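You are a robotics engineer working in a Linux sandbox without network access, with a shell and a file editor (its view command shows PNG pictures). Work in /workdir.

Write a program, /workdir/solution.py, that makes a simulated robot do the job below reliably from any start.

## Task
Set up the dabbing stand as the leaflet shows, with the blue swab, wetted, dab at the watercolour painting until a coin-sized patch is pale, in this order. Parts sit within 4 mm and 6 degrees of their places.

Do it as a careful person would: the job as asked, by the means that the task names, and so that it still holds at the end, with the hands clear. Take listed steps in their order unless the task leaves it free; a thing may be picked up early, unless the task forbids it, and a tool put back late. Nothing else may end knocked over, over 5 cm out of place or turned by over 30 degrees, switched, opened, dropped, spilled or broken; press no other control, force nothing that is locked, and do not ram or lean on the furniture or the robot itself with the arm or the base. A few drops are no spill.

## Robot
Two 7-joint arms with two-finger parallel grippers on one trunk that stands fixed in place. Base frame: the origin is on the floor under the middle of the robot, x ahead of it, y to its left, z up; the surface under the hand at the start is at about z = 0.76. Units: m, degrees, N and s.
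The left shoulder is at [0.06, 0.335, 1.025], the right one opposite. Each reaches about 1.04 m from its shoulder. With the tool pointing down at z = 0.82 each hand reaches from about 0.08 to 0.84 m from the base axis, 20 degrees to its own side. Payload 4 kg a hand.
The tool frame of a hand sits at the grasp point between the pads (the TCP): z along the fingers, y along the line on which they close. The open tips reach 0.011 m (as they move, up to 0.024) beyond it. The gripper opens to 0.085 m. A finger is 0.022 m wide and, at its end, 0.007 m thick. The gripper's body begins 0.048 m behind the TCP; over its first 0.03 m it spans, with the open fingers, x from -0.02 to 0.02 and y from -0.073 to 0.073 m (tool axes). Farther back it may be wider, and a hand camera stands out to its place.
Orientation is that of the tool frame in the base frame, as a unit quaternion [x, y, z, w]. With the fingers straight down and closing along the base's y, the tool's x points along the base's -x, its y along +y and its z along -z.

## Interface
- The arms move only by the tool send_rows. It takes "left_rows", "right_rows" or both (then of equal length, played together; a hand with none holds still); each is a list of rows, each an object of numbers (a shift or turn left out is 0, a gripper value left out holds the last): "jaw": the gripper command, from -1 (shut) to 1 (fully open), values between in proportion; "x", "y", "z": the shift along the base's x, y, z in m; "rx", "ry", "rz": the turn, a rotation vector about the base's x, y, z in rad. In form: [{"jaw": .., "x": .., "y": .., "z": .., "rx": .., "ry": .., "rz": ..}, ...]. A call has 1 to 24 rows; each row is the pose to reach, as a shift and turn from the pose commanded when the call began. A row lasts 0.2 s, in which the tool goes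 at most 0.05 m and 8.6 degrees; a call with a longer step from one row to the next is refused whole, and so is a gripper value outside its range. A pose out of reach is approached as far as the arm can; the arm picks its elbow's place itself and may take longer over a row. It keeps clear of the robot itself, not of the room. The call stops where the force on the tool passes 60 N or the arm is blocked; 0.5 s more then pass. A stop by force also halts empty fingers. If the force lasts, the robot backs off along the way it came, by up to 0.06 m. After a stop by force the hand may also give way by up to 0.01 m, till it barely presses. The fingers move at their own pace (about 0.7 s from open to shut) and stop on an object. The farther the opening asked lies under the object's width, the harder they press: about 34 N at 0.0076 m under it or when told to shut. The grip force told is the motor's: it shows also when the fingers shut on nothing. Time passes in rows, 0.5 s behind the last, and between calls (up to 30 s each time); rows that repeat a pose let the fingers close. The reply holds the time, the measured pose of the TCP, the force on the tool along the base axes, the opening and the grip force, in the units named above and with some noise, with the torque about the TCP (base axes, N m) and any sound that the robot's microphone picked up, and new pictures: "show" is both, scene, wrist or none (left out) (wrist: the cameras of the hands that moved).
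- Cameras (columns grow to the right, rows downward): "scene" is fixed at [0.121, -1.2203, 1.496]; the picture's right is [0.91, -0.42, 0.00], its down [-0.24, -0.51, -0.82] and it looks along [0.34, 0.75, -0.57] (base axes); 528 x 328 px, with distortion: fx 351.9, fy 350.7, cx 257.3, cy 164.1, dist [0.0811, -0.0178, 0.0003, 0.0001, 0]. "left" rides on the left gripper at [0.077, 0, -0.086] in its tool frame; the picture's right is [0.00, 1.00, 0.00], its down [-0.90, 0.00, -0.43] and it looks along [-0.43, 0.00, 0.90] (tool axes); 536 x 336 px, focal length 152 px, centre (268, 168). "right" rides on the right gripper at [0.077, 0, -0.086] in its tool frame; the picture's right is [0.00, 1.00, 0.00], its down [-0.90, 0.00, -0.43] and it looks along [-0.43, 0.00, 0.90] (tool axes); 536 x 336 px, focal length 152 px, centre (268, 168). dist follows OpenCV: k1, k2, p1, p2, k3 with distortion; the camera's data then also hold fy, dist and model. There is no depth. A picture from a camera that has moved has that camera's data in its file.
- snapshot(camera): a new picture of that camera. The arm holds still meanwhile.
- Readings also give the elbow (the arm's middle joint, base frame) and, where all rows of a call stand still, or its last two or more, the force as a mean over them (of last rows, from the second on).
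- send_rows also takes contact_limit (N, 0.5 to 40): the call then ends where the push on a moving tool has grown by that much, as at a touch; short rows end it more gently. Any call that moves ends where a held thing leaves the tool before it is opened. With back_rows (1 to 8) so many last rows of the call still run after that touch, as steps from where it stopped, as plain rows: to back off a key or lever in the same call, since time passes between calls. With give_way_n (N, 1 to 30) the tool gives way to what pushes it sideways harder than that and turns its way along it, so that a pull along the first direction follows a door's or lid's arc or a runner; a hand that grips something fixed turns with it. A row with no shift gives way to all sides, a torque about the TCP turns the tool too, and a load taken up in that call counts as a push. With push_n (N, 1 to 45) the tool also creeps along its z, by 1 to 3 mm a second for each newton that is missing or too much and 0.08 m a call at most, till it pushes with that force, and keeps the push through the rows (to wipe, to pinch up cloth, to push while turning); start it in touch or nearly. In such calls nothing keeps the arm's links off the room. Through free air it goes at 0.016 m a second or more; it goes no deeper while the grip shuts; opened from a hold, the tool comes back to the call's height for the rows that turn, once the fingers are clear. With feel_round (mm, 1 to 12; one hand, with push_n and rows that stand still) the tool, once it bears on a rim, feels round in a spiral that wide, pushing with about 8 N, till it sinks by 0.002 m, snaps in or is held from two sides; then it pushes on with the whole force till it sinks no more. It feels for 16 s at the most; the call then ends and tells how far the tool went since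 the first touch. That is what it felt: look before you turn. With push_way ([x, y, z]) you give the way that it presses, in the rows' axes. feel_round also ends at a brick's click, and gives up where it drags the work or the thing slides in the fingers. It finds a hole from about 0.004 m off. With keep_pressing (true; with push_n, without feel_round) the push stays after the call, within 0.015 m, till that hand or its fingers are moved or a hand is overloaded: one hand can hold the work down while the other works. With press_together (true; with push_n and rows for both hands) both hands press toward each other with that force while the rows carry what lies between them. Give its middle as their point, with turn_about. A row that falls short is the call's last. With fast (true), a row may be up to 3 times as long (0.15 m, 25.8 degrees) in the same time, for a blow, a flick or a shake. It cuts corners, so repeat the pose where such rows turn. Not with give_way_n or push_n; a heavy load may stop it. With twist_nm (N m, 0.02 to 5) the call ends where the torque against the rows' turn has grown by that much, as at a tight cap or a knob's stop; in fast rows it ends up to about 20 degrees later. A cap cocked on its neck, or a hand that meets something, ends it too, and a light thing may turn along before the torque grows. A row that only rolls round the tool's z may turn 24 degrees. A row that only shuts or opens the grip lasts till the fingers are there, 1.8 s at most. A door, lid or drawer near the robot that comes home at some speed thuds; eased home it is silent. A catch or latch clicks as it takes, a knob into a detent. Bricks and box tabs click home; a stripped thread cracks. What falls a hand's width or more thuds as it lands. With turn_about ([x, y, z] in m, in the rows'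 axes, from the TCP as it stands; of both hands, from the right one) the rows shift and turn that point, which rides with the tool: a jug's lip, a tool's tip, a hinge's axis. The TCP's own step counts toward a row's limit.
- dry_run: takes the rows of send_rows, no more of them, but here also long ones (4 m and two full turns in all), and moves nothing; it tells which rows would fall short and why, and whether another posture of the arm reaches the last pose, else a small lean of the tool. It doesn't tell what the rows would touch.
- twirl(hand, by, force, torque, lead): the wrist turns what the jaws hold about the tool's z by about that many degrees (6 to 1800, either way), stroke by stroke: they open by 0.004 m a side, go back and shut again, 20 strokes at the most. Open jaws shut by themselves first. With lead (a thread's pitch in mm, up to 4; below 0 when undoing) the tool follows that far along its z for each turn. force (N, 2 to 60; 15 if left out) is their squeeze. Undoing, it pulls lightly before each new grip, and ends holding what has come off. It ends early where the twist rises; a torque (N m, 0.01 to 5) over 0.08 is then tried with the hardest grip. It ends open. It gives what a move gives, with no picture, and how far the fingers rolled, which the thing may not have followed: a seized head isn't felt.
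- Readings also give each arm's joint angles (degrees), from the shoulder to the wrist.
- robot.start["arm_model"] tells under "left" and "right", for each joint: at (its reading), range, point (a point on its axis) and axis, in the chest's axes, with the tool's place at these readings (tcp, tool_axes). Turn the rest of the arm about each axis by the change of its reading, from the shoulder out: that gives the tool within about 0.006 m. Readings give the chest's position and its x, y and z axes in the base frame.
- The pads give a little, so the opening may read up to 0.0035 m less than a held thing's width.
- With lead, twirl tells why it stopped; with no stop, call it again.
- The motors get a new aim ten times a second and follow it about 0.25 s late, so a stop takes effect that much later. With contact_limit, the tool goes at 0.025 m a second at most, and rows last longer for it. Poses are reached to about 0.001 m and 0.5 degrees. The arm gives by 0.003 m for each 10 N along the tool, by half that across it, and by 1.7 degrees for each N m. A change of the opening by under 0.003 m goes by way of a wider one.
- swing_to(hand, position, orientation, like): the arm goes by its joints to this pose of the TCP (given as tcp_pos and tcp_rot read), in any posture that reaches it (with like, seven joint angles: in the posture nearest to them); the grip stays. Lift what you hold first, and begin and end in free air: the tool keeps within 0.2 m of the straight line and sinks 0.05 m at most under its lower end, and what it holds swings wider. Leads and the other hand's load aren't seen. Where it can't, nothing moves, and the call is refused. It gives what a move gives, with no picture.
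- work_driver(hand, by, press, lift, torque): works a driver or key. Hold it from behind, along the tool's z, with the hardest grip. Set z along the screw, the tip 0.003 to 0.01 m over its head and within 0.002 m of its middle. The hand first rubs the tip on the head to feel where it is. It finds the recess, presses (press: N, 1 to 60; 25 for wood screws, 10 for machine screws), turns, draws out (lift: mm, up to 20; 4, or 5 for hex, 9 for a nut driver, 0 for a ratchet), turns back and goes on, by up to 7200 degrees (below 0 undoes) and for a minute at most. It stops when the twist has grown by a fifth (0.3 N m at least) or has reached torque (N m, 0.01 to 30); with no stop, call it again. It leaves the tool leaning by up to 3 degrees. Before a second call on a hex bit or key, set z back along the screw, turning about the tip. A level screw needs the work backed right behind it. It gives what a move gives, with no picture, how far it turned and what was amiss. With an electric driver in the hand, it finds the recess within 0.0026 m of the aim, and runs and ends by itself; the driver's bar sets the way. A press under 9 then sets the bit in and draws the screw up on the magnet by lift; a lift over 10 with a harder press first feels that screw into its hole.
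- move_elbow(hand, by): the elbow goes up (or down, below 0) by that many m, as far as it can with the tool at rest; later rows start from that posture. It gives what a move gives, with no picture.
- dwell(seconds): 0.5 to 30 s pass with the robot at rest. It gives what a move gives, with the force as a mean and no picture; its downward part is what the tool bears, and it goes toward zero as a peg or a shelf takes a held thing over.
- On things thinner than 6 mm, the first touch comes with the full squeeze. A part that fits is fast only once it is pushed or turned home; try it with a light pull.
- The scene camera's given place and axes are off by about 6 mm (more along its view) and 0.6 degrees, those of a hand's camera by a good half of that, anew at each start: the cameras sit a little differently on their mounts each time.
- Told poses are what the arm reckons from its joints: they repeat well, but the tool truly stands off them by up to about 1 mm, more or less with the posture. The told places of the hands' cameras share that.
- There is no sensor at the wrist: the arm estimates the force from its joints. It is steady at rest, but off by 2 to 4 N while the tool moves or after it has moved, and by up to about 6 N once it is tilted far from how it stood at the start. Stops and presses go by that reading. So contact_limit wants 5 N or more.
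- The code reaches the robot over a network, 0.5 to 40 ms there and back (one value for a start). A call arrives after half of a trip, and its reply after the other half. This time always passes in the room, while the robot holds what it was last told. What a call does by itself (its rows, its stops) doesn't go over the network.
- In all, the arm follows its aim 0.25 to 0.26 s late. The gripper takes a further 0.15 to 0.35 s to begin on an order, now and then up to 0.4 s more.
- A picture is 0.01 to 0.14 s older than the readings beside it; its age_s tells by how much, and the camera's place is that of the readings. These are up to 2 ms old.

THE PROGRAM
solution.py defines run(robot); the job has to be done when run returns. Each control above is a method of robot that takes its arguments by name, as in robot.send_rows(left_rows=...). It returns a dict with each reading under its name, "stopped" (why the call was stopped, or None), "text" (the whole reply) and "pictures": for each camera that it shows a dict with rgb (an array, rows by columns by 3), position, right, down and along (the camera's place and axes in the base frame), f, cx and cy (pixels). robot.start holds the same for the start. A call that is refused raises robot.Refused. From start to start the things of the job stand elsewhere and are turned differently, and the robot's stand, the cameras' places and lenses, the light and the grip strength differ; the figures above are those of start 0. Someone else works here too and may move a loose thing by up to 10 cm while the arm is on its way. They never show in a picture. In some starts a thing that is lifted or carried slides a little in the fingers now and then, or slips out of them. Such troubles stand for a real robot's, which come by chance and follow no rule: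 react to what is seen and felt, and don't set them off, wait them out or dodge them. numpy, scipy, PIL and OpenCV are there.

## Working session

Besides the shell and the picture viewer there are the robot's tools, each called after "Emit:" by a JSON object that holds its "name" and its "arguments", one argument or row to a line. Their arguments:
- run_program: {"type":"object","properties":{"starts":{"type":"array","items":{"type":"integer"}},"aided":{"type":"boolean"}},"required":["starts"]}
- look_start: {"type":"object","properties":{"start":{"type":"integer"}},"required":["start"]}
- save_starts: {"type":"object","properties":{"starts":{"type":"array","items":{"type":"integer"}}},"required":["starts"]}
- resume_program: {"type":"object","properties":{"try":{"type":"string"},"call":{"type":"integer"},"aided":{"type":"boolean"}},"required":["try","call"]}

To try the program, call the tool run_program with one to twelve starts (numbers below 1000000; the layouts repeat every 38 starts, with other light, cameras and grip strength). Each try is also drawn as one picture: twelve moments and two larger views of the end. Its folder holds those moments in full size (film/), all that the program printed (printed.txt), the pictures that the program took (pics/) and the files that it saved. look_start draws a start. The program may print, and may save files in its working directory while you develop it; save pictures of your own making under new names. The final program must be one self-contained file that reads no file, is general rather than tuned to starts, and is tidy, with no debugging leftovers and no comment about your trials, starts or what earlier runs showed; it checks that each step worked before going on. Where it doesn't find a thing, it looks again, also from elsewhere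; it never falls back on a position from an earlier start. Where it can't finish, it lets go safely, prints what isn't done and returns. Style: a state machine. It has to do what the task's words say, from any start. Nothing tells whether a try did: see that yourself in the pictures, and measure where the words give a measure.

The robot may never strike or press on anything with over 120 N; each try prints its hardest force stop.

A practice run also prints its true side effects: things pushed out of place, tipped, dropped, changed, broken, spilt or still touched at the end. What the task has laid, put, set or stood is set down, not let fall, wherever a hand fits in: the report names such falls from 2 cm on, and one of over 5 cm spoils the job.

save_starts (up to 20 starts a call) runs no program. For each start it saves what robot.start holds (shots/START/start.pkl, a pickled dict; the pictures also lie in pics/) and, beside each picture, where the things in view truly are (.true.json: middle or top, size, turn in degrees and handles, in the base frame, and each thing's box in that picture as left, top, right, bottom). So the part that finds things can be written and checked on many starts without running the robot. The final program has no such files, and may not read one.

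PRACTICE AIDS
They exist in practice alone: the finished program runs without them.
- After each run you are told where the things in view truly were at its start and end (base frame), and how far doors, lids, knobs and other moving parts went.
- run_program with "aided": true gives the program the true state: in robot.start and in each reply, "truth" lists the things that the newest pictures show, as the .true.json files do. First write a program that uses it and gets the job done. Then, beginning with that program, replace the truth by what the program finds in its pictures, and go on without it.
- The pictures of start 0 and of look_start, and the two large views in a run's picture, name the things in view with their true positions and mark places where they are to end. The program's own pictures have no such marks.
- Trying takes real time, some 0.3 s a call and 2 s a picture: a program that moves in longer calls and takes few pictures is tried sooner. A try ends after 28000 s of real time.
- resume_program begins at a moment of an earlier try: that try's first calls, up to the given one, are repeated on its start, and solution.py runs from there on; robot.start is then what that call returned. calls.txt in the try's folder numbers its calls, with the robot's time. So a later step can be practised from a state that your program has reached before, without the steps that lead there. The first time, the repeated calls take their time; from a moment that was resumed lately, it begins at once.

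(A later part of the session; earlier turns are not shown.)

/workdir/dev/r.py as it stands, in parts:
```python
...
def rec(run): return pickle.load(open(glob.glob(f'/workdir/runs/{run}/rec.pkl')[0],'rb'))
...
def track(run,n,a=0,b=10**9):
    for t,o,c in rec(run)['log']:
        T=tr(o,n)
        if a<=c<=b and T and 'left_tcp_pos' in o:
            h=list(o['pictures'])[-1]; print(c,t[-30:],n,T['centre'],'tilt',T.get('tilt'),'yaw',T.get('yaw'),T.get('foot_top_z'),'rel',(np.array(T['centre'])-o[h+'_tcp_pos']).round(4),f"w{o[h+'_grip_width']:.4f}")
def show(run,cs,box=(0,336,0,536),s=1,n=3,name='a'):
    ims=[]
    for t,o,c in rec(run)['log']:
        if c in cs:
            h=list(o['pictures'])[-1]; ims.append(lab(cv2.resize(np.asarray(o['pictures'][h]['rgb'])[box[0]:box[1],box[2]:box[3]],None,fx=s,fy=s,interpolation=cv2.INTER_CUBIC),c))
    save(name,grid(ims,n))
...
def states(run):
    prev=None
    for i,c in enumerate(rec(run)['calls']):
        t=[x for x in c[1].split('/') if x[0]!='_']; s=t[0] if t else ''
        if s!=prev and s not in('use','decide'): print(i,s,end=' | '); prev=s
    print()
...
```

```bash
cd /workdir/dev; cat vis.py
```

```text
"""Sets up the dabbing stand, then dabs a coin-sized patch of the painting pale with the wet blue swab."""
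import copy
import itertools
import math
from collections import Counter
from dataclasses import dataclass, replace
from typing import Callable

import cv2
import numpy as np
from scipy.optimize import least_squares
from scipy.spatial.transform import Rotation

UP = np.array([0.0, 0.0, 1.0])
TABLE = 0.76


class Setback(Exception):
    """A step did not work out; the job decides anew what to do."""


# ---------------------------------------------------------------- geometry

def turn(vector):
    return Rotation.from_rotvec(vector).as_matrix()


def about_z(degrees):
    cos, sin = math.cos(math.radians(degrees)), math.sin(math.radians(degrees))
    return np.array([[cos, -sin, 0.0], [sin, cos, 0.0], [0.0, 0.0, 1.0]])


def heading(degrees):
    return about_z(degrees)[:, 0]


def at_height(place, z):
    return np.array([place[0], place[1], z])


def apart(one, other):
    return math.hypot(one[0] - other[0], one[1] - other[1])


def wrapped(angle, period):
    return (angle + period / 2) % period - period / 2


def unit(vectors):
    return vectors / np.linalg.norm(vectors, axis=-1, keepdims=True)


def ramp(value, low, high):
    return np.clip((value - low) / (high - low), 0, 1)


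def box_corners(xs, ys, zs):
    return np.array([(x, y, z) for x in xs for y in ys for z in zs])


def square(reach, cell):
    """A level grid of points round the origin, with x down its rows and y along them."""
    steps = np.arange(-round(reach / cell), round(reach / cell) + 1) * cell
    return np.stack(np.meshgrid(steps, steps, [0.0], indexing="ij"), -1)[:, :, 0]


def circle(radius, count, middle=(0, 0)):
    """Points of a level outline, each with its outward normal."""
    normals = np.array([heading(360 * k / count) for k in range(count)])
    return np.hstack([normals * radius + [*middle, 0], normals])


def rectangle(length, width, gap, middle=(0, 0)):
    points = []
    for quarter in range(4):
        normal, along = heading(90 * quarter), heading(90 * quarter + 90)
        out, side = (width / 2, length / 2) if quarter % 2 else (length / 2, width / 2)
        for share in np.linspace(-1, 1, round(2 * side / gap)):
            points.append(np.r_[normal * out + along * share * (side - 0.003) + [*middle, 0], normal])
    return np.array(points)


def hole(outline):
    return outline * [1, 1, 1, -1, -1, -1]


def tip_reach(opening):
    """How far the fingertips reach beyond the TCP."""
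    return 0.024 - 0.013 * (max(opening, 0.0) / 0.085) ** 2.5


# ---------------------------------------------------------------- what the things look like

GRIPPER_BLUE = 0.96     # of the gripper's black, as a share of its green


def tints(rgb):
    """Red and blue against green, as log ratios."""
    logs = np.log(np.maximum(rgb, 0) + 0.02)
    return logs[..., 0] - logs[..., 1], logs[..., 2] - logs[..., 1]


def saturation(rgb):
    return 1 - rgb.min(-1) / np.maximum(rgb.max(-1), 0.02)


def pink(rgb):
    warm, cool = tints(rgb)
    return ramp(warm, 0.05, 0.2) * ramp(warm, 0.7, 0.55) * ramp(cool, -0.05, 0.05) * ramp(rgb[..., 0], 0.3, 0.55)


def black(rgb):
    return ramp(rgb.max(-1), 0.32, 0.12)


def yellow(rgb):
    warm, cool = tints(rgb)
    return ramp(warm, 0.55, 0.3) * ramp(cool, -0.2, -0.5) * ramp(rgb[..., 1], 0.15, 0.4)


def blue(rgb):
    warm, cool = tints(rgb)
    return ramp(cool - warm, 0.1, 0.6) * ramp(rgb[..., 2], 0.1, 0.35)


def stone(rgb):
    return ramp(abs(tints(rgb)[0]), 0.45, 0.2) * np.minimum(rgb[..., 1] + 0.1, 1)


def painted(rgb):
    return ramp(saturation(rgb), 0.2, 0.4) * ramp(rgb.max(-1), 0.6, 0.75)


def mix(*shares):
    return lambda rgb: rgb @ np.float32(shares)


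def bright_pink(rgb):
    return np.maximum(mix(1, -1.8, 1)(rgb), 0) * rgb[..., 2]


def stick_blue(rgb):
    return mix(-0.7, -0.7, 1)(rgb)


def bluish(rgb, around):
    """How blue a thin line is, allowing for the red that bleeds into it from around."""
    cool = mix(-1, 0, 1)
    return ramp(cool(rgb) - 0.5 * np.minimum(cool(around), 0), -0.05, 0.08)


def dim_light(rgb):
    """Brightness that levels off early, so that only the edges of black count."""
    return 0.3 * np.tanh(rgb.mean(-1) / 0.25)


@dataclass(frozen=True, eq=False)
class Thing:
    """A thing, known by its top face. Its pose is that face's middle and turn: x, y, z, degrees."""
    name: str
    size: tuple
    colour: Callable            # from 0 to 1: how much a pixel looks like the thing
    least_score: float
    tone: Callable = None       # a measure of a pixel that falls along the outline's normals
    outline: np.ndarray = None
    shape: str = "box"          # as its colour shows from above: box, disc or ring
    grip_depth: float = 0.0
    plain: bool = False         # its sides look like its top, so that only the silhouette shows

    @property
    def height(self):
        return self.size[2]

    @property
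    def is_round(self):
        return self.shape != "box"

    def bulk(self, pose):
        """Points whose hull holds the thing."""
        if self.is_round:
            rim = circle(self.size[0] / 2, 12)[:, :3]
            points = np.vstack([rim, rim - UP * self.height])
        else:
            points = box_corners((-0.5, 0.5), (-0.5, 0.5), (-1, 0)) * self.size
        return pose[:3] + points @ about_z(pose[3]).T

    def beyond(self, local):
        """How far these points of the thing's own frame lie outside it, seen from above."""
        if self.is_round:
            return np.linalg.norm(local[..., :2], axis=-1) - self.size[0] / 2
        return np.maximum(abs(local[..., 0]) - self.size[0] / 2, abs(local[..., 1]) - self.size[1] / 2)

    def cocked(self, way):
        """The thing as it stands with one side on a rim: its top rises toward that bearing of its own frame."""
        outline = self.outline.copy()
        outline[:, 2] = COCKED * outline[:, :3] @ heading(way)
        return replace(self, outline=outline)

    def stencils(self, cell, yaw):
        """Where the thing's colour shows, then the halves of its surround, where it should not."""
        local = square(math.hypot(*self.size[:2]) / 2 + 0.02, cell) @ about_z(yaw)
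        beyond = self.beyond(local)
        inside, around = beyond < -0.002, (beyond > 0.003) & (beyond < 0.015)
        if self.shape == "ring":
            inside, around = abs(beyond + 0.002) < 0.002, (around & (beyond < 0.009)) | (beyond < -0.009)
        halves = [around & (side * local[..., axis] > 0) for axis in (0, 1) for side in (-1, 1)]
        return np.float32([inside, *halves])


BLOCK = Thing("pink block", (0.060, 0.036, 0.028), pink, 0.45, bright_pink,
              rectangle(0.060, 0.036, 0.003), "box", 0.015)
POT = Thing("black pot", (0.034, 0.034, 0.040), black, 0.33, dim_light,
            hole(circle(0.014, 40)), "disc", 0.023)
YELLOW_CUP = Thing("yellow cup", (0.052, 0.052, 0.044), yellow, 0.3, mix(0.5, 0.6, -0.5),
                   hole(circle(0.023, 56)), "ring", 0.027)
BLUE_CUP = Thing("blue cup", (0.052, 0.052, 0.044), blue, 0.22, mix(-0.3, 0, 1),
                 hole(circle(0.023, 56)), "ring", 0.027)

# The leaflet's steps in their order, each with the part's recess in the stand's frame.
SEATS = {BLOCK: (0.0, 0.027), POT: (0.0, -0.028), YELLOW_CUP: (-0.085, 0.0), BLUE_CUP: (0.085, 0.0)}
SEAT_DEPTH = 0.012
COCKED = 0.19       # the slope of a part that is wedged in its recess or has one side on the rim

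STAND = Thing("stand", (0.244, 0.112, 0.024), stone, 0.35, mix(0, 0.5, 0.5), np.vstack([
    rectangle(0.244, 0.112, 0.005),
    hole(rectangle(0.062, 0.038, 0.005, SEATS[BLOCK])),
    hole(circle(0.018, 22, SEATS[POT])),
    hole(circle(0.027, 32, SEATS[YELLOW_CUP])),
    hole(circle(0.027, 32, SEATS[BLUE_CUP]))]))
HOLDER = Thing("swab holder", (0.044, 0.044, 0.024), stone, 0.25, mix(-0.3, 0.5, 0.5), rectangle(0.044, 0.044, 0.003),
               plain=True)
SWAB = Thing("swab", (0.005, 0.005, 0.074), blue, 0.3)
PAINTING = Thing("painting", (0.171, 0.122, 0.001), painted, 0.5)

STICK, STICK_LENGTH = 0.0026, 0.044     # of the swab's blue stick, between its cotton ends
HOLE_DEPTH = 0.018      # of the swab holder
SWAB_PIVOT = 0.0065     # a swab leans in that hole about the point this far over its foot


# ---------------------------------------------------------------- seeing

def white_balance(picture):
    """Gains that take a yellow or blue cast out of a hand's camera, judged by the gripper at the picture's foot."""
    middle = round(picture["cx"])
    _, green, blue_level = np.float32(picture["rgb"])[-30:, middle - 32:middle + 32].mean((0, 1))
    return np.float32([1, 1, np.clip(GRIPPER_BLUE * green / blue_level, 0.9, 1.3)])


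class View:
    """A hand camera's picture. The mount holds that camera's shift and turn from its told place."""

    def __init__(self, reply, hand, mount, balance):
        picture = reply["pictures"][hand]
        self.told_place = np.array(picture["position"], float)
        self.told_axes = np.array([picture[axis] for axis in ("right", "down", "along")], float).T
        self.focal = picture["f"]
        self.middle = np.array([picture["cx"], picture["cy"]], float) - 0.5
        self.set_mount(mount)
        rgb = np.minimum(np.float32(picture["rgb"]) * balance, 255)
        self.free = np.ones(rgb.shape[:2], np.uint8)
        tool = Rotation.from_quat(reply[hand + "_tcp_rot"]).as_matrix()
        for piece in self.gripper_pieces(reply[hand + "_grip_width"]):
            self.hide(reply[hand + "_tcp_pos"] + piece @ tool.T, 1)
        self.rgb = rgb / np.clip(np.percentile(rgb[self.free > 0].max(-1), 92), 140, 255)

    @staticmethod
    def gripper_pieces(opening):
        half, tip = opening / 2, tip_reach(opening)
        yield box_corners((-0.03, 0.018), (-0.04, 0.04), (-0.075, -0.052))
        for side in (-1, 1):
            yield box_corners((-0.011, 0.011), (side * half, side * (half + 0.008)), (tip - 0.04, tip))
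            yield np.vstack([
                box_corners((-0.014, 0.014), (side * (half + 0.005), side * (half + 0.014)), (tip - 0.022,)),
                box_corners((-0.02, 0.02), (side * (half + 0.005), side * (half + 0.03)), (tip - 0.045,)),
                box_corners((-0.02, 0.02), (side * 0.012, side * (0.05 + half / 2)), (-0.075,))])

    def set_mount(self, mount):
        self.place = self.told_place + self.told_axes @ mount[:3]
        self.axes = self.told_axes @ turn(mount[3:])

    def project(self, points):
        local = (points - self.place) @ self.axes
        return self.middle + self.focal * local[..., :2] / np.maximum(local[..., 2:], 0.005)

    def behind(self, points, z):
        """Where the lines of sight to these points pass that height."""
        rays = points - self.place
        return self.place + rays * (z - self.place[2]) / rays[..., 2:]

    def hide(self, points, margin):
        hull = cv2.convexHull(np.clip(self.project(points), -4000, 4000).round().astype(np.int32))
        cv2.fillConvexPoly(self.free, hull, 0)
        cv2.polylines(self.free, [hull], True, 0, 2 * margin + 1)

    def without(self, bulks):
        """The same view, less what these bodies cover."""
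        view = copy.copy(self)
        view.free = self.free.copy()
        for points in bulks:
            view.hide(points, 2)
        return view

    @staticmethod
    def sample(image, pixels, how=cv2.INTER_LINEAR):
        pixels = pixels.astype(np.float32)
        return cv2.remap(image, pixels[..., 0], pixels[..., 1], how, borderValue=0)

    def colours(self, places):
        """The colours at a grid of places, and which of them are in sight."""
        pixels = self.project(places)
        return self.sample(self.rgb, pixels), self.sample(self.free, pixels, cv2.INTER_NEAREST) > 0


def search(view, thing, near, reach, foot=TABLE):
    """Up to five rough poses where the thing's colour and shape show, each after its score, best first."""
    cell, yaw_step = (0.006, 6) if thing.size[0] > 0.1 else (0.002, 15)
    places = at_height(near, foot + thing.height) + square(reach + thing.size[0], cell)
    rgb, seen = view.colours(places)
    seen = seen.astype(np.float32)
    colour = thing.colour(rgb).astype(np.float32) * seen
    yaws = [0] if thing.is_round else range(0, 90 if thing.size[0] == thing.size[1] else 180, yaw_step)
    scores = []
    for yaw in yaws:
        means, in_sight = [], True
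        for stencil, needed in zip(thing.stencils(cell, yaw), (0.7, 0.3, 0.3, 0.3, 0.3)):
            weight = cv2.filter2D(seen, -1, stencil, borderType=cv2.BORDER_CONSTANT)
            means.append(cv2.filter2D(colour, -1, stencil, borderType=cv2.BORDER_CONSTANT) / np.maximum(weight, 1))
            in_sight = in_sight & (weight > needed * stencil.sum())
        scores.append((means[0] - np.max(means[1:], 0)) * in_sight)
    best = np.max(scores, 0) * (np.linalg.norm(places[..., :2] - near[:2], axis=-1) <= reach)
    found = []
    while len(found) < 5 and best.max() > thing.least_score:
        peak = np.unravel_index(best.argmax(), best.shape)
        found.append((float(best[peak]), np.r_[places[peak], yaws[int(np.argmax([s[peak] for s in scores]))]]))
        best = best * (np.linalg.norm(places - places[peak], axis=-1) > thing.size[0])
    return found


def placed(points, pose):
    return points @ about_z(pose[3]).T + pose[:3]


def edges(view, thing, pose, reach):
    """The outline's points, the edges next to them, their normals, and whether they are sharp and in sight."""
    points, outward = thing.outline[:, :3], thing.outline[:, 3:]
    if thing.plain:
        facing = (((view.place - pose[:3]) @ about_z(pose[3]) - points) * outward).sum(1) > 0
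        points = points - np.outer(facing, thing.height * UP)
    pixels = view.project(placed(points, pose))
    tangents = view.project(placed(points + 1e-4 * np.cross(UP, outward), pose)) - pixels
    normals = tangents[:, ::-1] * [-1, 1] / np.maximum(np.linalg.norm(tangents, axis=1, keepdims=True), 1e-9)
    steps = np.arange(-reach - 0.75, reach + 0.76, 0.25)
    probes = pixels[:, None] + steps[None, :, None] * normals[:, None]
    tone = view.sample(thing.tone(view.rgb), probes, cv2.INTER_CUBIC)
    clear = view.sample(view.free, probes, cv2.INTER_NEAREST) > 0
    fall = (tone[:, :-4] - tone[:, 4:]) * (clear[:, :-4] & clear[:, 4:])
    peak, each = fall[:, 1:-1].argmax(1) + 1, np.arange(len(pixels))
    before, top, after = fall[each, peak - 1], fall[each, peak], fall[each, peak + 1]
    shift = steps[peak + 2] + 0.125 * (before - after) / np.minimum(before - 2 * top + after, -1e-6)
    visible = clear[:, abs(steps) <= 1.5].all(1)
    sharp = visible & (top > 0.02) & (top >= before) & (top >= after)
    return points, pixels + shift[:, None] * normals, normals, sharp, visible


@dataclass
class Fit:
    pose: np.ndarray
    mount: np.ndarray
    match: float        # the share of the outline in sight that lies on an edge, in the worst view
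    visible: float

    @property
    def good(self):
        return self.match > 0.6 and self.visible > 0.2

    @property
    def merit(self):
        return self.match * self.good


def fit(views, thing, pose, leeway, reaches=(6, 3, 1.5), mount=None):
    """Lays the thing's outline on the edges in the views.

    leeway: how far the pose may be off across, in height and in turn. reaches: how many pixels away
    edges are sought, round by round. Given a mount, it fits that too.
    """
    across, height, yaw = leeway
    start = np.r_[pose, 0.0, np.zeros(6) if mount is None else mount]
    spread = np.r_[across, across, height, 0 if thing.is_round else yaw, 0.5,
                   np.repeat([0.008, 0.015], 3) * (mount is not None)]
    free, guess = spread > 0, np.zeros(np.count_nonzero(spread))

    def unpack(unknowns):
        """The pose, the pixels by which blur shifts the edges, and the mount."""
        values = start.copy()
        values[free] += unknowns * spread[free]
        for each in views if mount is not None else ():
            each.set_mount(values[5:])
        return values

    def misses(unknowns):
        values = unpack(unknowns)
        return [(((each.project(placed(points, values)) - pixels) * normals).sum(1) + values[4])[sharp]
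                for each, (points, pixels, normals, sharp, _) in zip(views, found)]

    for reach in reaches:
        found = [edges(view, thing, unpack(guess), reach) for view in views]
        guess = least_squares(lambda unknowns: np.concatenate([*misses(unknowns), 0.4 * unknowns]), guess,
                              loss="cauchy", f_scale=max(0.3, reach / 5), max_nfev=25).x
    result = unpack(guess)
    found = [edges(view, thing, result, 3) for view in views]
    in_sight = [each[-1] for each in found]
    match = min(np.sum(abs(miss) < 0.9) / max(seen.sum(), 1) for miss, seen in zip(misses(guess), in_sight))
    return Fit(result[:4], result[5:], float(match), float(min(seen.mean() for seen in in_sight)))


def fit_rough(view, thing, pose, height=0.003, reaches=(6, 3, 1.5)):
    """The best fit from a pose that a search gave. A plain thing's colour doesn't show how it is turned."""
    guesses = [pose + [0, 0, 0, yaw] for yaw in ((0, 30, 60) if thing.plain else (0,))]
    fits = [fit([view], thing, guess, (0.02, height, 15), reaches) for guess in guesses]
    return max(fits, key=lambda each: each.match)


def fit_part(views, part, pose, height):
    """The part's fit and, if it stands cocked, the way in which its top rises; the pose is then the squared one."""
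    level = fit(views, part, pose, (0.02, height, 8))
    if 0.3 < level.match < 0.75:
        fits = {way: fit(views, part.cocked(way), level.pose, (0.02, 0.01, 8)) for way in range(0, 360, 30)}
        way, best = max(fits.items(), key=lambda each: each[1].match)
        if best.match > level.match + 0.15:
            rise = heading(best.pose[3] + way)
            best.pose[:3] += COCKED * (part.grip_depth - 0.008) * rise
            return best, rise
    return level, np.zeros(3)


def rim_pattern(view, thing, pose):
    """How the tone changes across the thing's outline, as a vector of length 1."""
    steps = np.arange(-0.0045, 0.0046, 0.0005)[:, None]
    rgb, seen = view.colours(placed(thing.outline[:, None, :3] + steps * thing.outline[:, None, 3:], pose))
    tone = thing.tone(rgb)
    change = np.tanh((tone[:, 2:] - tone[:, :-2]) / 0.1) * (seen[:, 2:] & seen[:, :-2])
    return change.ravel() / max(np.linalg.norm(change), 1e-6)


def swab_shows(view, middles, axes):
    """For each swab with such a middle and axis: how well a thin blue line shows there, with two light ends."""
    steps = np.arange(-0.033, 0.0331, 0.002)
    points, on_stick = middles[:, None] + steps[:, None] * axes[:, None], abs(steps) < STICK_LENGTH / 2
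    pixels = view.project(points)
    along = pixels[:, -1:] - pixels[:, :1]
    length = np.maximum(np.linalg.norm(along, axis=-1, keepdims=True), 1e-6)
    gap = np.maximum(0.004 * view.focal / np.linalg.norm(points - view.place, axis=-1, keepdims=True), 2.5)
    across = gap * along[..., ::-1] * [-1, 1] / length
    rgb, seen = view.colours(points)
    sides = np.array([view.sample(view.rgb, pixels + side * across) for side in (-1, 1)])
    line = np.tanh((stick_blue(rgb) - stick_blue(sides).max(0)) / 0.25) * bluish(rgb, sides.mean(0)) * seen
    ends = np.minimum(*(ramp(rgb[:, side * steps > 0.024].min(-1), 0.15, 0.4).mean(1) for side in (-1, 1)))
    stick, beyond = line[:, on_stick], np.maximum(line[:, ~on_stick], 0)
    return ((stick.mean(1) - beyond.mean(1)) * ends - 0.5 * stick.std(1)) * ramp(length.ravel(), 8, 26)


def swab_slide(view, foot):
    """How far below this place the foot of an upright, held swab is: its dark stick ends at the first light step."""
    slides, steps = np.arange(-0.004, 0.02, 0.0005), np.arange(0.0005, 0.006, 0.0005)[:, None] * UP
    joints = foot + ((SWAB.height - STICK_LENGTH) / 2 - slides[:, None, None]) * UP
    cotton, stick = (np.log(view.colours(joints + side * steps)[0][..., 0] + 0.1).mean(1) for side in (-1, 1))
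    return float(slides[np.argmax((cotton - stick) * (1 - 30 * slides))])


def likeliest_swab(views, middles, axes):
    """The score, middle and axis of the best of these swabs."""
    middles, axes = (each.reshape(-1, 3) for each in np.broadcast_arrays(middles, unit(axes)))
    scores = np.mean([swab_shows(view, middles, axes) for view in views], 0)
    best = scores.argmax()
    return float(scores[best]), middles[best], axes[best]


def standing_swab(views, floor):
    """The foot and axis of the swab that stands or leans in the hole with this floor; None if none shows."""
    axes = unit(UP + square(0.26, 0.0125))
    score, middle, axis = likeliest_swab(views, floor + SWAB_PIVOT * UP + (SWAB.height / 2 - SWAB_PIVOT) * axes, axes)
    return (middle - SWAB.height / 2 * axis, axis) if score > 0.14 else None


def sight_swab(view, near, reach):
    """The score, middle and axis of what looks most like a swab that lies, leans or stands round that place."""
    places = at_height(near, TABLE) + square(reach, 0.0015)
    rgb, seen = view.colours(places)
    thin = cv2.morphologyEx(stick_blue(rgb), cv2.MORPH_TOPHAT, np.ones((7, 7))) * bluish(rgb, cv2.blur(rgb, (9, 9)))
    places = places.reshape(-1, 3)[np.argsort(-(thin * seen).ravel())[:1200]]
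    found = []
    for pitch, yaws in ((0, range(0, 180, 5)), (30, range(0, 360, 8)), (60, range(0, 360, 15)), (90, (0,))):
        rise = math.sin(math.radians(pitch))
        middles = view.behind(places, TABLE + 0.003 + rise * SWAB.height / 2)
        found += [likeliest_swab([view], middles, math.sqrt(1 - rise ** 2) * heading(yaw) + rise * UP) for yaw in yaws]
    return max(found, key=lambda each: each[0])


def locate_swab(views, near):
    """The score, middle and axis of the swab that these views show round that place."""
    heights, found = TABLE + np.arange(0.002, 0.09, 0.001)[:, None], []
    for view in views:
        _, middle, axis = sight_swab(view, near, 0.07)
        one, other = (view.behind(middle + side * STICK_LENGTH / 2 * axis, heights) for side in (-1, 1))
        found.append(refine_swab(views, *likeliest_swab(views, (one[:, None] + other) / 2, other - one[:, None])[1:]))
    return max(found, key=lambda each: each[0])


def refine_swab(views, middle, axis):
    """The score, middle and axis of the best of many swabs scattered ever more closely round this one."""
    chance = np.random.default_rng(0)
    for spread in (0.002, 0.001, 0.0005, 0.0003):
        shifts, bends = spread * chance.normal(size=(2, 1500, 3))
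        score, middle, axis = likeliest_swab(views, middle + shifts, axis + 40 * bends)
    return score, middle, axis


def settled(axis):
    """The axis of a loose swab: one that seems nearly level lies flat, one that seems nearly upright stands."""
    return UP if abs(axis[2]) > 0.995 else unit(axis * [1, 1, abs(axis[2]) > 0.1])


def clutter(view, places, reach):
    """How much there is round each place of this grid, within about so many cells, that isn't bare table."""
    rgb, seen = view.colours(places)
    unlike = np.linalg.norm(rgb - np.median(rgb[seen], 0), axis=-1)
    return 1 - cv2.GaussianBlur(ramp(unlike, 0.25, 0.06) * seen, (0, 0), reach / 2, borderType=cv2.BORDER_CONSTANT)


def pigment(view, places):
    """How strong the paint is at these places, against the white of the paper."""
    rgb, seen = view.colours(places)
    white = rgb.min(-1) >= np.percentile(rgb.min(-1)[seen], 93)
    return cv2.GaussianBlur(saturation(rgb / rgb[white & seen].mean(0)) * seen, (0, 0), 1)
```

```bash
cd /workdir/dev; cat ../runs/025_start1059/printed.txt; python3 -c "
from r import *
states('025_start1059')
track('025_start1059','swab',140,560)" | cut -c1-230 | head -150
```

```text
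The pink block sits in its recess.
The black pot sits in its recess.
The yellow cup sits in its recess.
seat_part: stopped in row 3 (left hand): the held thing left the tool; the commanded pose is now the measured one
The blue cup has left the fingers.
seat_part: the blue cup doesn't go into its recess
The blue cup sits in its recess.
wet_swab: stopped in row 16 (left hand): the held thing left the tool; the commanded pose is now the measured one
The swab has left the fingers.
recover_swab: stopped in row 4 (left hand): the held thing left the tool; the commanded pose is now the measured one
The swab has left the fingers.
recover_swab: stopped in row 8 (left hand): the held thing left the tool; the commanded pose is now the measured one
The swab has left the fingers.
stand_swab: the swab can't be brought there
recover_swab: stopped in row 7 (right hand): the held thing left the tool; the commanded pose is now the measured one
The swab has left the fingers.
On the way out: stopped in row 12 (left hand): the held thing left the tool; the commanded pose is now the measured one
stand_swab: the swab is no longer held
The swab has left the fingers.
On the way out: stopped in row 8 (right hand): the held thing left the tool; the commanded pose is now the measured one
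stand_swab: the swab is no longer held
The swab has left the fingers.
recover_swab: stopped in row 8 (left hand): the held thing left the tool; the commanded pose is now the measured one
The swab has left the fingers.
solution.py:1394: RuntimeWarning: divide by zero encountered in divide
  gone = 1 - left / np.median(left[(radius > 0.02) & (radius < 0.026)])
solution.py:1394: RuntimeWarning: invalid value encountered in divide
  gone = 1 - left / np.median(left[(radius > 0.02) & (radius < 0.026)])
The pale patch is 0 mm wide; nan% of its colour is gone.
The pale patch is 0 mm wide; nan% of its colour is gone.
The pale patch is 0 mm wide; nan% of its colour is gone.
The pale patch is 0 mm wide; nan% of its colour is gone.
Not done: no pale patch of a coin's size has been seen.
0  | 1 get_ready | 11 calibrate | 27 pick_part | 38 seat_part | 48 pick_part | 55 seat_part | 65 pick_part | 72 seat_part | 79 pick_part | 90 seat_part | 96 pick_part | 103 seat_part | 121 check_stand | 123 look_for | 125 choose_p
145 _code/wet_swab/carry_swab/look swab [0.621, 0.186, 0.77] tilt 93 yaw 79.0 [0.764, 0.775] rel [ 0.1778  0.1291 -0.1276] w0.0000
150 er_swab/find_swab/look_at/look swab [0.621, 0.186, 0.77] tilt 93 yaw 79.0 [0.764, 0.775] rel [ 0.1677  0.1334 -0.1098] w0.0852
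151 er_swab/find_swab/look_at/look swab [0.621, 0.186, 0.77] tilt 93 yaw 79.0 [0.764, 0.775] rel [ 0.0146  0.009  -0.1098] w0.0852
152 er_swab/find_swab/look_at/look swab [0.621, 0.186, 0.77] tilt 93 yaw 79.0 [0.764, 0.775] rel [ 0.0671  0.0383 -0.11  ] w0.0852
153 er_swab/find_swab/look_at/look swab [0.621, 0.186, 0.77] tilt 93 yaw 79.0 [0.764, 0.775] rel [ 0.0149  0.0097 -0.1102] w0.0852
161 in/_run_code/recover_swab/look swab [0.621, 0.186, 0.77] tilt 93 yaw 79.0 [0.764, 0.775] rel [ 0.0151 -0.0014 -0.0868] w0.0604
172 er_swab/find_swab/look_at/look swab [0.621, 0.186, 0.77] tilt 90 yaw 84.0 [0.766, 0.773] rel [ 0.0364 -0.0035 -0.11  ] w0.0852
173 er_swab/find_swab/look_at/look swab [0.621, 0.186, 0.77] tilt 90 yaw 84.0 [0.766, 0.773] rel [ 0.008   0.0023 -0.1098] w0.0852
174 er_swab/find_swab/look_at/look swab [0.621, 0.186, 0.77] tilt 90 yaw 84.0 [0.766, 0.773] rel [ 0.0599  0.0318 -0.1099] w0.0852
175 er_swab/find_swab/look_at/look swab [0.621, 0.186, 0.77] tilt 90 yaw 84.0 [0.766, 0.773] rel [ 0.0085  0.0015 -0.1098] w0.0852
183 in/_run_code/recover_swab/look swab [0.621, 0.186, 0.77] tilt 90 yaw 84.0 [0.766, 0.773] rel [ 0.0158 -0.001  -0.0861] w0.0600
194 er_swab/find_swab/look_at/look swab [0.62, 0.187, 0.77] tilt 90 yaw 86.0 [0.766, 0.773] rel [ 0.0357 -0.0013 -0.1098] w0.0852
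195 er_swab/find_swab/look_at/look swab [0.62, 0.187, 0.77] tilt 90 yaw 86.0 [0.766, 0.773] rel [ 0.0072  0.0024 -0.1102] w0.0852
196 er_swab/find_swab/look_at/look swab [0.62, 0.187, 0.77] tilt 90 yaw 86.0 [0.766, 0.773] rel [ 0.0598  0.0324 -0.1102] w0.0852
197 er_swab/find_swab/look_at/look swab [0.62, 0.187, 0.77] tilt 90 yaw 86.0 [0.766, 0.773] rel [ 0.0073  0.0025 -0.1101] w0.0852
206 in/_run_code/recover_swab/look swab [0.62, 0.187, 0.77] tilt 90 yaw 86.0 [0.766, 0.773] rel [ 0.0146  0.0002 -0.0859] w0.0608
236 ode/stand_swab/carry_swab/look swab [0.495, 0.273, 0.882] tilt 171 yaw -102.0 [0.844, 0.919] rel [ 0.0141  0.0132 -0.0151] w0.0028
246 er_swab/find_swab/look_at/look swab [0.52, 0.301, 0.762] tilt 90 yaw -42.0 [0.759, 0.766] rel [ 0.0243  0.0272 -0.1181] w0.0852
247 er_swab/find_swab/look_at/look swab [0.52, 0.301, 0.762] tilt 90 yaw -42.0 [0.759, 0.766] rel [ 0.0126  0.0067 -0.1182] w0.0852
248 er_swab/find_swab/look_at/look swab [0.52, 0.301, 0.762] tilt 90 yaw -42.0 [0.759, 0.766] rel [ 0.0585  0.0446 -0.1184] w0.0852
249 er_swab/find_swab/look_at/look swab [0.52, 0.301, 0.762] tilt 90 yaw -42.0 [0.759, 0.766] rel [ 0.0132  0.0063 -0.118 ] w0.0852
258 in/_run_code/recover_swab/look swab [0.52, 0.301, 0.762] tilt 90 yaw -42.0 [0.759, 0.766] rel [ 0.0088  0.0118 -0.0871] w0.0600
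269 ode/stand_swab/carry_swab/look swab [0.5, 0.322, 0.881] tilt 3 yaw -135.0 [0.844, 0.918] rel [ 0.0141  0.0144 -0.0165] w0.0024
279 er_swab/find_swab/look_at/look swab [0.501, 0.323, 0.797] tilt 0 yaw -135.0 [0.76, 0.834] rel [ 0.0013  0.0005 -0.0829] w0.0852
280 er_swab/find_swab/look_at/look swab [0.501, 0.323, 0.797] tilt 0 yaw -135.0 [0.76, 0.834] rel [-0.0119 -0.0051 -0.0827] w0.0852
281 er_swab/find_swab/look_at/look swab [0.501, 0.323, 0.797] tilt 0 yaw -135.0 [0.76, 0.834] rel [ 0.031   0.0366 -0.0829] w0.0852
282 er_swab/find_swab/look_at/look swab [0.501, 0.323, 0.797] tilt 0 yaw -135.0 [0.76, 0.834] rel [-0.0121 -0.0045 -0.083 ] w0.0852
291 in/_run_code/recover_swab/look swab [0.501, 0.323, 0.797] tilt 0 yaw -135.0 [0.76, 0.834] rel [ 0.0082  0.0081 -0.0904] w0.0600
302 ode/stand_swab/carry_swab/look swab [0.5, 0.322, 0.883] tilt 0 yaw -132.0 [0.846, 0.92] rel [ 0.0078  0.0083 -0.0157] w0.0024
312 er_swab/find_swab/look_at/look swab [0.5, 0.323, 0.797] tilt 0 yaw -133.0 [0.76, 0.834] rel [-0.0001  0.0007 -0.0828] w0.0852
313 er_swab/find_swab/look_at/look swab [0.5, 0.323, 0.797] tilt 0 yaw -133.0 [0.76, 0.834] rel [-0.0122 -0.0047 -0.0833] w0.0852
314 er_swab/find_swab/look_at/look swab [0.5, 0.323, 0.797] tilt 0 yaw -133.0 [0.76, 0.834] rel [ 0.0307  0.0367 -0.0832] w0.0852
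315 er_swab/find_swab/look_at/look swab [0.5, 0.323, 0.797] tilt 0 yaw -133.0 [0.76, 0.834] rel [-0.0123 -0.0047 -0.0834] w0.0852
324 in/_run_code/recover_swab/look swab [0.5, 0.323, 0.797] tilt 0 yaw -133.0 [0.76, 0.834] rel [ 0.0086  0.0087 -0.0904] w0.0600
335 ode/stand_swab/carry_swab/look swab [0.497, 0.275, 0.883] tilt 0 yaw -170.0 [0.846, 0.92] rel [ 0.0092  0.0089 -0.0154] w0.0028
345 er_swab/find_swab/look_at/look swab [0.528, 0.304, 0.762] tilt 90 yaw 131.0 [0.76, 0.765] rel [ 0.0322  0.0299 -0.118 ] w0.0852
346 er_swab/find_swab/look_at/look swab [0.528, 0.304, 0.762] tilt 90 yaw 131.0 [0.76, 0.765] rel [ 0.0137  0.007  -0.1179] w0.0852
347 er_swab/find_swab/look_at/look swab [0.528, 0.304, 0.762] tilt 90 yaw 131.0 [0.76, 0.765] rel [ 0.0601  0.046  -0.1182] w0.0852
348 er_swab/find_swab/look_at/look swab [0.528, 0.304, 0.762] tilt 90 yaw 131.0 [0.76, 0.765] rel [ 0.0147  0.0071 -0.1182] w0.0852
357 in/_run_code/recover_swab/look swab [0.528, 0.304, 0.762] tilt 90 yaw 131.0 [0.76, 0.765] rel [ 0.0117  0.0096 -0.0872] w0.0600
368 er_swab/find_swab/look_at/look swab [0.528, 0.304, 0.762] tilt 90 yaw 129.0 [0.76, 0.765] rel [ 0.0272  0.0232 -0.1179] w0.0852
369 er_swab/find_swab/look_at/look swab [0.528, 0.304, 0.762] tilt 90 yaw 129.0 [0.76, 0.765] rel [ 0.0117  0.0068 -0.1182] w0.0852
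370 er_swab/find_swab/look_at/look swab [0.528, 0.304, 0.762] tilt 90 yaw 129.0 [0.76, 0.765] rel [ 0.0577  0.0452 -0.1175] w0.0852
371 er_swab/find_swab/look_at/look swab [0.528, 0.304, 0.762] tilt 90 yaw 129.0 [0.76, 0.765] rel [ 0.0119  0.0071 -0.1177] w0.0852
380 in/_run_code/recover_swab/look swab [0.528, 0.304, 0.762] tilt 90 yaw 129.0 [0.76, 0.765] rel [ 0.0107  0.0101 -0.0876] w0.0604
391 ode/stand_swab/carry_swab/look swab [0.454, 0.277, 0.762] tilt 90 yaw 99.0 [0.759, 0.766] rel [-0.0335 -0.0498 -0.1361] w0.0000
396 er_swab/find_swab/look_at/look swab [0.454, 0.277, 0.762] tilt 90 yaw 99.0 [0.759, 0.766] rel [-0.0465 -0.0649 -0.1182] w0.0852
397 er_swab/find_swab/look_at/look swab [0.454, 0.277, 0.762] tilt 90 yaw 99.0 [0.759, 0.766] rel [ 0.0076 -0.0006 -0.1178] w0.0852
398 er_swab/find_swab/look_at/look swab [0.454, 0.277, 0.762] tilt 90 yaw 99.0 [0.759, 0.766] rel [ 0.0553  0.0348 -0.1183] w0.0852
399 er_swab/find_swab/look_at/look swab [0.454, 0.277, 0.762] tilt 90 yaw 99.0 [0.759, 0.766] rel [ 0.0072 -0.0009 -0.118 ] w0.0852
412 in/_run_code/recover_swab/look swab [0.454, 0.277, 0.762] tilt 90 yaw 99.0 [0.759, 0.766] rel [ 0.0131  0.0038 -0.0869] w0.0604
431 er_swab/find_swab/look_at/look swab [0.381, 0.196, 0.762] tilt 90 yaw 113.0 [0.76, 0.765] rel [-0.1163  0.1067 -0.1183] w0.0852
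432 er_swab/find_swab/look_at/look swab [0.381, 0.196, 0.762] tilt 90 yaw 113.0 [0.76, 0.765] rel [-0.1724  0.0859 -0.1176] w0.0852
434 er_swab/find_swab/look_at/look swab [0.381, 0.196, 0.762] tilt 90 yaw 113.0 [0.76, 0.765] rel [-0.0439 -0.1479 -0.1184] w0.0852
436 er_swab/find_swab/look_at/look swab [0.381, 0.196, 0.762] tilt 90 yaw 113.0 [0.76, 0.765] rel [-0.1127  0.0568 -0.1178] w0.0852
437 er_swab/find_swab/look_at/look swab [0.381, 0.196, 0.762] tilt 90 yaw 113.0 [0.76, 0.765] rel [-0.1674  0.0307 -0.1178] w0.0852
438 er_swab/find_swab/look_at/look swab [0.381, 0.196, 0.762] tilt 90 yaw 113.0 [0.76, 0.765] rel [-0.0182 -0.0519 -0.1183] w0.0852
439 er_swab/find_swab/look_at/look swab [0.381, 0.196, 0.762] tilt 90 yaw 113.0 [0.76, 0.765] rel [ 0.011  -0.0011 -0.1184] w0.0852
440 er_swab/find_swab/look_at/look swab [0.381, 0.196, 0.762] tilt 90 yaw 113.0 [0.76, 0.765] rel [ 0.0677  0.0205 -0.1181] w0.0852
441 er_swab/find_swab/look_at/look swab [0.381, 0.196, 0.762] tilt 90 yaw 113.0 [0.76, 0.765] rel [ 0.0112 -0.0013 -0.1178] w0.0852
452 in/_run_code/recover_swab/look swab [0.381, 0.196, 0.762] tilt 90 yaw 113.0 [0.76, 0.765] rel [ 0.0115  0.0098 -0.0881] w0.0600
464 ode/stand_swab/carry_swab/look swab [0.497, 0.275, 0.883] tilt 179 yaw -48.0 [0.846, 0.92] rel [ 0.0151  0.0134 -0.0146] w0.0028
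473 er_swab/find_swab/look_at/look swab [0.498, 0.276, 0.797] tilt 180 yaw -48.0 [0.76, 0.834] rel [ 0.0024  0.002  -0.0829] w0.0848
474 er_swab/find_swab/look_at/look swab [0.498, 0.276, 0.797] tilt 180 yaw -48.0 [0.76, 0.834] rel [-0.0134 -0.0042 -0.0832] w0.0848
475 er_swab/find_swab/look_at/look swab [0.498, 0.276, 0.797] tilt 180 yaw -48.0 [0.76, 0.834] rel [ 0.0336  0.0331 -0.083 ] w0.0848
476 er_swab/find_swab/look_at/look swab [0.498, 0.276, 0.797] tilt 180 yaw -48.0 [0.76, 0.834] rel [-0.0133 -0.0035 -0.0825] w0.0848
484 in/_run_code/recover_swab/look swab [0.498, 0.276, 0.797] tilt 180 yaw -48.0 [0.76, 0.834] rel [-0.0033  0.0119 -0.0909] w0.0600
494 er_swab/find_swab/look_at/look swab [0.485, 0.321, 0.762] tilt 90 yaw 20.0 [0.759, 0.766] rel [-0.0134  0.0455 -0.1175] w0.0852
495 er_swab/find_swab/look_at/look swab [0.485, 0.321, 0.762] tilt 90 yaw 20.0 [0.759, 0.766] rel [ 0.0084  0.0091 -0.1184] w0.0852
496 er_swab/find_swab/look_at/look swab [0.485, 0.321, 0.762] tilt 90 yaw 20.0 [0.759, 0.766] rel [ 0.0532  0.0495 -0.1178] w0.0852
497 er_swab/find_swab/look_at/look swab [0.485, 0.321, 0.762] tilt 90 yaw 20.0 [0.759, 0.766] rel [ 0.0085  0.0092 -0.1178] w0.0852
505 in/_run_code/recover_swab/look swab [0.485, 0.321, 0.762] tilt 90 yaw 20.0 [0.759, 0.766] rel [ 0.0042 -0.0144 -0.0871] w0.0604
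516 ode/stand_swab/carry_swab/look swab [0.497, 0.274, 0.883] tilt 180 yaw -107.0 [0.846, 0.92] rel [ 0.0159  0.0134 -0.0147] w0.0028
525 er_swab/find_swab/look_at/look swab [0.497, 0.275, 0.797] tilt 180 yaw -106.0 [0.76, 0.834] rel [ 0.0009  0.0012 -0.0824] w0.0852
526 er_swab/find_swab/look_at/look swab [0.497, 0.275, 0.797] tilt 180 yaw -106.0 [0.76, 0.834] rel [-0.0142 -0.0033 -0.0826] w0.0852
527 er_swab/find_swab/look_at/look swab [0.497, 0.275, 0.797] tilt 180 yaw -106.0 [0.76, 0.834] rel [ 0.033   0.0328 -0.0828] w0.0852
528 er_swab/find_swab/look_at/look swab [0.497, 0.275, 0.797] tilt 180 yaw -106.0 [0.76, 0.834] rel [-0.0143 -0.0033 -0.0828] w0.0852
536 in/_run_code/recover_swab/look swab [0.497, 0.275, 0.797] tilt 180 yaw -106.0 [0.76, 0.834] rel [-0.0031  0.0128 -0.0909] w0.0600
546 _code/wet_swab/carry_swab/look swab [0.321, -0.087, 0.883] tilt 180 yaw 98.0 [0.846, 0.92] rel [ 0.0088 -0.0095 -0.0147] w0.0028
549 _run_code/dab/carry_swab/look swab [0.799, -0.074, 0.883] tilt 180 yaw 127.0 [0.846, 0.92] rel [ 0.0126 -0.0035 -0.0148] w0.0028
```

```bash
cd /workdir/dev; python3 r.py 025_start1059 84 104 | cut -c1-220; python3 -c "
from r import *
track('025_start1059','blue',84,104)" | cut -c1-230
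```

```text
84 166s pick_part/look l [0.5391 0.0963 0.9294] y6 t0.2 w0.0852 F [-0. -1.  0.]   
      fit fit_rough blue cup 1 [0.5002 0.0939 0.8045] 0.0 m0.98 v1.00 err [ 1.1843 -0.1072 -5.503 ] -63.0
85 dry _run_code/pick_part/plan_grasp/can_pass every row is in reach
86 168s pick_part/look l [0.5002 0.0941 0.8539] y15 t0.1 w0.0724 F [ 1. -0.  0.]   
      fit fit_part blue cup 2 [0.4991 0.094  0.8102] 0.0 m0.96 v1.00 err [0.1271 0.0353 0.1737] -63.0
87 169s pick_part/close_on/go l [0.4985 0.0942 0.836 ] y15 t0.2 w0.0724 F [0. 0. 1.]   
88 171s pick_part/close_on/go l [0.4993 0.0933 0.8036] y15 t0.2 w0.0724 F [ 1. -1.  1.] {'contact_limit': 10}  
      fit close_on blue cup 1 [0.4992 0.0937 0.8101] 0.0 m0.96 v1.00 err [ 0.2313 -0.3308  0.0966] -63.0
89 173s pick_part/close_on/grip l [0.4995 0.0937 0.8039] y15 t0.1 w0.0512 F [ 0. -1. -1.] {'contact_limit': 40}  
90 175s seat_part/go l [0.4997 0.0939 0.8736] y15 t0.1 w0.0452 F [ 1. -0. -1.]   
91 176s seat_part/look l [0.4841 0.0779 0.8724] y13 t0.4 w0.0000 F [-0. -2. -0.]  3 (left hand): the held thing left the tool; the commanded pose is now the measured one 
92 176s decide l [0.4864 0.0802 0.8716] y14 t0.2 w0.0000 F [1. 0. 0.] {'contact_limit': 40}  
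93 178s use/go_home/withdraw/go l [0.4862 0.0806 0.8901] y14 t0.1 w0.0000 F [-0. -1. -1.]   
94 179s use/go_home/withdraw/go l [0.4869 0.0804 0.9498] y14 t0.1 w0.0000 F [-0.  0.  0.]   
95 181s use/go_home/withdraw/go l [0.4017 0.2227 1.0995] y0 t0.3 w0.0000 F [ 0. -1.  0.]   
96 182s pick_part/use/go_home l [0.3993 0.2201 1.0996] y0 t0.4 w0.0000 F [0. 0. 0.]   
97 184s pick_part/look l [0.5257 0.0824 0.9295] y4 t0.3 w0.0000 F [-0.  1. -0.]   
      fit fit_rough blue cup 1 [0.5092 0.0779 0.8044] 0.0 m0.98 v1.00 err [  2.216    0.8965 -11.5918] -66.0
98 dry _run_code/pick_part/plan_grasp/can_pass every row is in reach
99 186s pick_part/look l [0.5086 0.0778 0.8541] y15 t0.3 w0.0716 F [ 0. -0. -0.]   
      fit fit_part blue cup 2 [0.5069 0.0778 0.8131] 0.0 m0.80 v1.00 err [-0.1433  0.831  -2.9433] -66.0
100 187s pick_part/close_on/go l [0.5064 0.0776 0.8392] y15 t0.3 w0.0716 F [0. 0. 2.]   
101 189s pick_part/close_on/go l [0.5077 0.0785 0.8061] y15 t0.3 w0.0716 F [1. 1. 1.] {'contact_limit': 10}  
      fit close_on blue cup 1 [0.5069 0.0776 0.813 ] 0.0 m0.59 v1.00 err [-0.1038  0.5518 -2.9698] -66.0
102 191s pick_part/close_on/grip l [0.5074 0.0783 0.8065] y15 t0.2 w0.0508 F [2. 0. 0.] {'contact_limit': 40}  
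103 193s seat_part/go l [0.5073 0.0782 0.8726] y15 t0.2 w0.0508 F [ 1.  1. -2.]   
104 196s seat_part/look l [ 0.3216 -0.0854  0.8723] y-4 t0.3 w0.0508 F [ 1.  1. -1.]   
      fit fit_stand stand 1 [ 0.4007 -0.0924  0.784 ] 175.4 m0.75 v0.37 err [-4.2597 -0.4116  0.    ] -0.6
84 _main/_run_code/pick_part/look blue [0.499, 0.094, 0.788] tilt 0 yaw -117.0 [0.766, 0.81] rel [-0.0401 -0.0023 -0.1414] w0.0852
86 _main/_run_code/pick_part/look blue [0.499, 0.094, 0.788] tilt 0 yaw -117.0 [0.766, 0.81] rel [-0.0012 -0.0001 -0.0659] w0.0724
88 run_code/pick_part/close_on/go blue [0.499, 0.094, 0.788] tilt 0 yaw -117.0 [0.766, 0.81] rel [-0.0003  0.0007 -0.0156] w0.0724
89 n_code/pick_part/close_on/grip blue [0.499, 0.094, 0.788] tilt 0 yaw -117.0 [0.766, 0.81] rel [-0.0005  0.0003 -0.0159] w0.0512
91 _main/_run_code/seat_part/look blue [0.507, 0.077, 0.79] tilt 6 yaw -114.0 [0.765, 0.816] rel [ 0.0229 -0.0009 -0.0824] w0.0000
97 _main/_run_code/pick_part/look blue [0.507, 0.077, 0.79] tilt 6 yaw -114.0 [0.765, 0.816] rel [-0.0187 -0.0054 -0.1395] w0.0000
99 _main/_run_code/pick_part/look blue [0.507, 0.077, 0.79] tilt 6 yaw -114.0 [0.765, 0.816] rel [-0.0016 -0.0008 -0.0641] w0.0716
101 run_code/pick_part/close_on/go blue [0.507, 0.077, 0.79] tilt 6 yaw -114.0 [0.765, 0.816] rel [-0.0007 -0.0015 -0.0161] w0.0716
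102 n_code/pick_part/close_on/grip blue [0.507, 0.078, 0.792] tilt 0 yaw -114.0 [0.77, 0.814] rel [-0.0004 -0.0003 -0.0145] w0.0508
104 _main/_run_code/seat_part/look blue [0.321, -0.085, 0.858] tilt 1 yaw -133.0 [0.835, 0.88] rel [-0.0006  0.0004 -0.0143] w0.0508
```

```bash
cd /workdir/dev; ls ../runs/025_start1059 ../runs | head -80; python3 -c "
from r import *
R=rec('025_start1059')
cs=[(c,t,o['right_grip_width']) for t,o,c in R['log'] if 'patch' in t]
print(cs)
show('025_start1059',[c for c,t,w in cs][:6])
"
```

```text
../runs:
003_start0
004_start0
005_start0
006_start0
007_start0
008_start0
009_start0
011_start114
011_start152
011_start38
011_start76
013_start0
013_start114
013_start152
013_start190
013_start228
013_start38
013_start76
014_start1
014_start14
014_start26
014_start8
015_start1
015_start26
015_start30
016_start2
016_start3
016_start5
016_start9
017_start2
017_start3
017_start4
017_start6
018_start3
018_start41
018_start5
018_start8
019_start10
019_start11
019_start12
019_start13
019_start15
019_start16
019_start3
019_start7
020_start12
020_start13
020_start16
020_start4
020_start6
020_start7
021_start12
021_start13
021_start4
021_start7
022_start12
022_start13
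022_start4
022_start7
023_start10
023_start13
023_start15
023_start16
023_start21
023_start3
024_start1026
024_start1027
024_start1031
024_start1034
024_start1035
024_start1040
024_start1043
024_start1044
024_start1045
024_start1046
024_start1048
024_start1049
025_start1050
025_start1051
[(126, '_run_code/choose_patch/look_for/look', 0.0648), (127, '_run_module_as_main/_run_code/choose_patch/look', 0.0648), (128, '_run_module_as_main/_run_code/choose_patch/look', 0.0644), (722, '_run_module_as_main/_run_code/check_patch/look', 0.0), (727, '_run_module_as_main/_run_code/check_patch/look', 0.0), (732, '_run_module_as_main/_run_code/check_patch/look', 0.0), (737, '_run_module_as_main/_run_code/check_patch/look', 0.0)]
```

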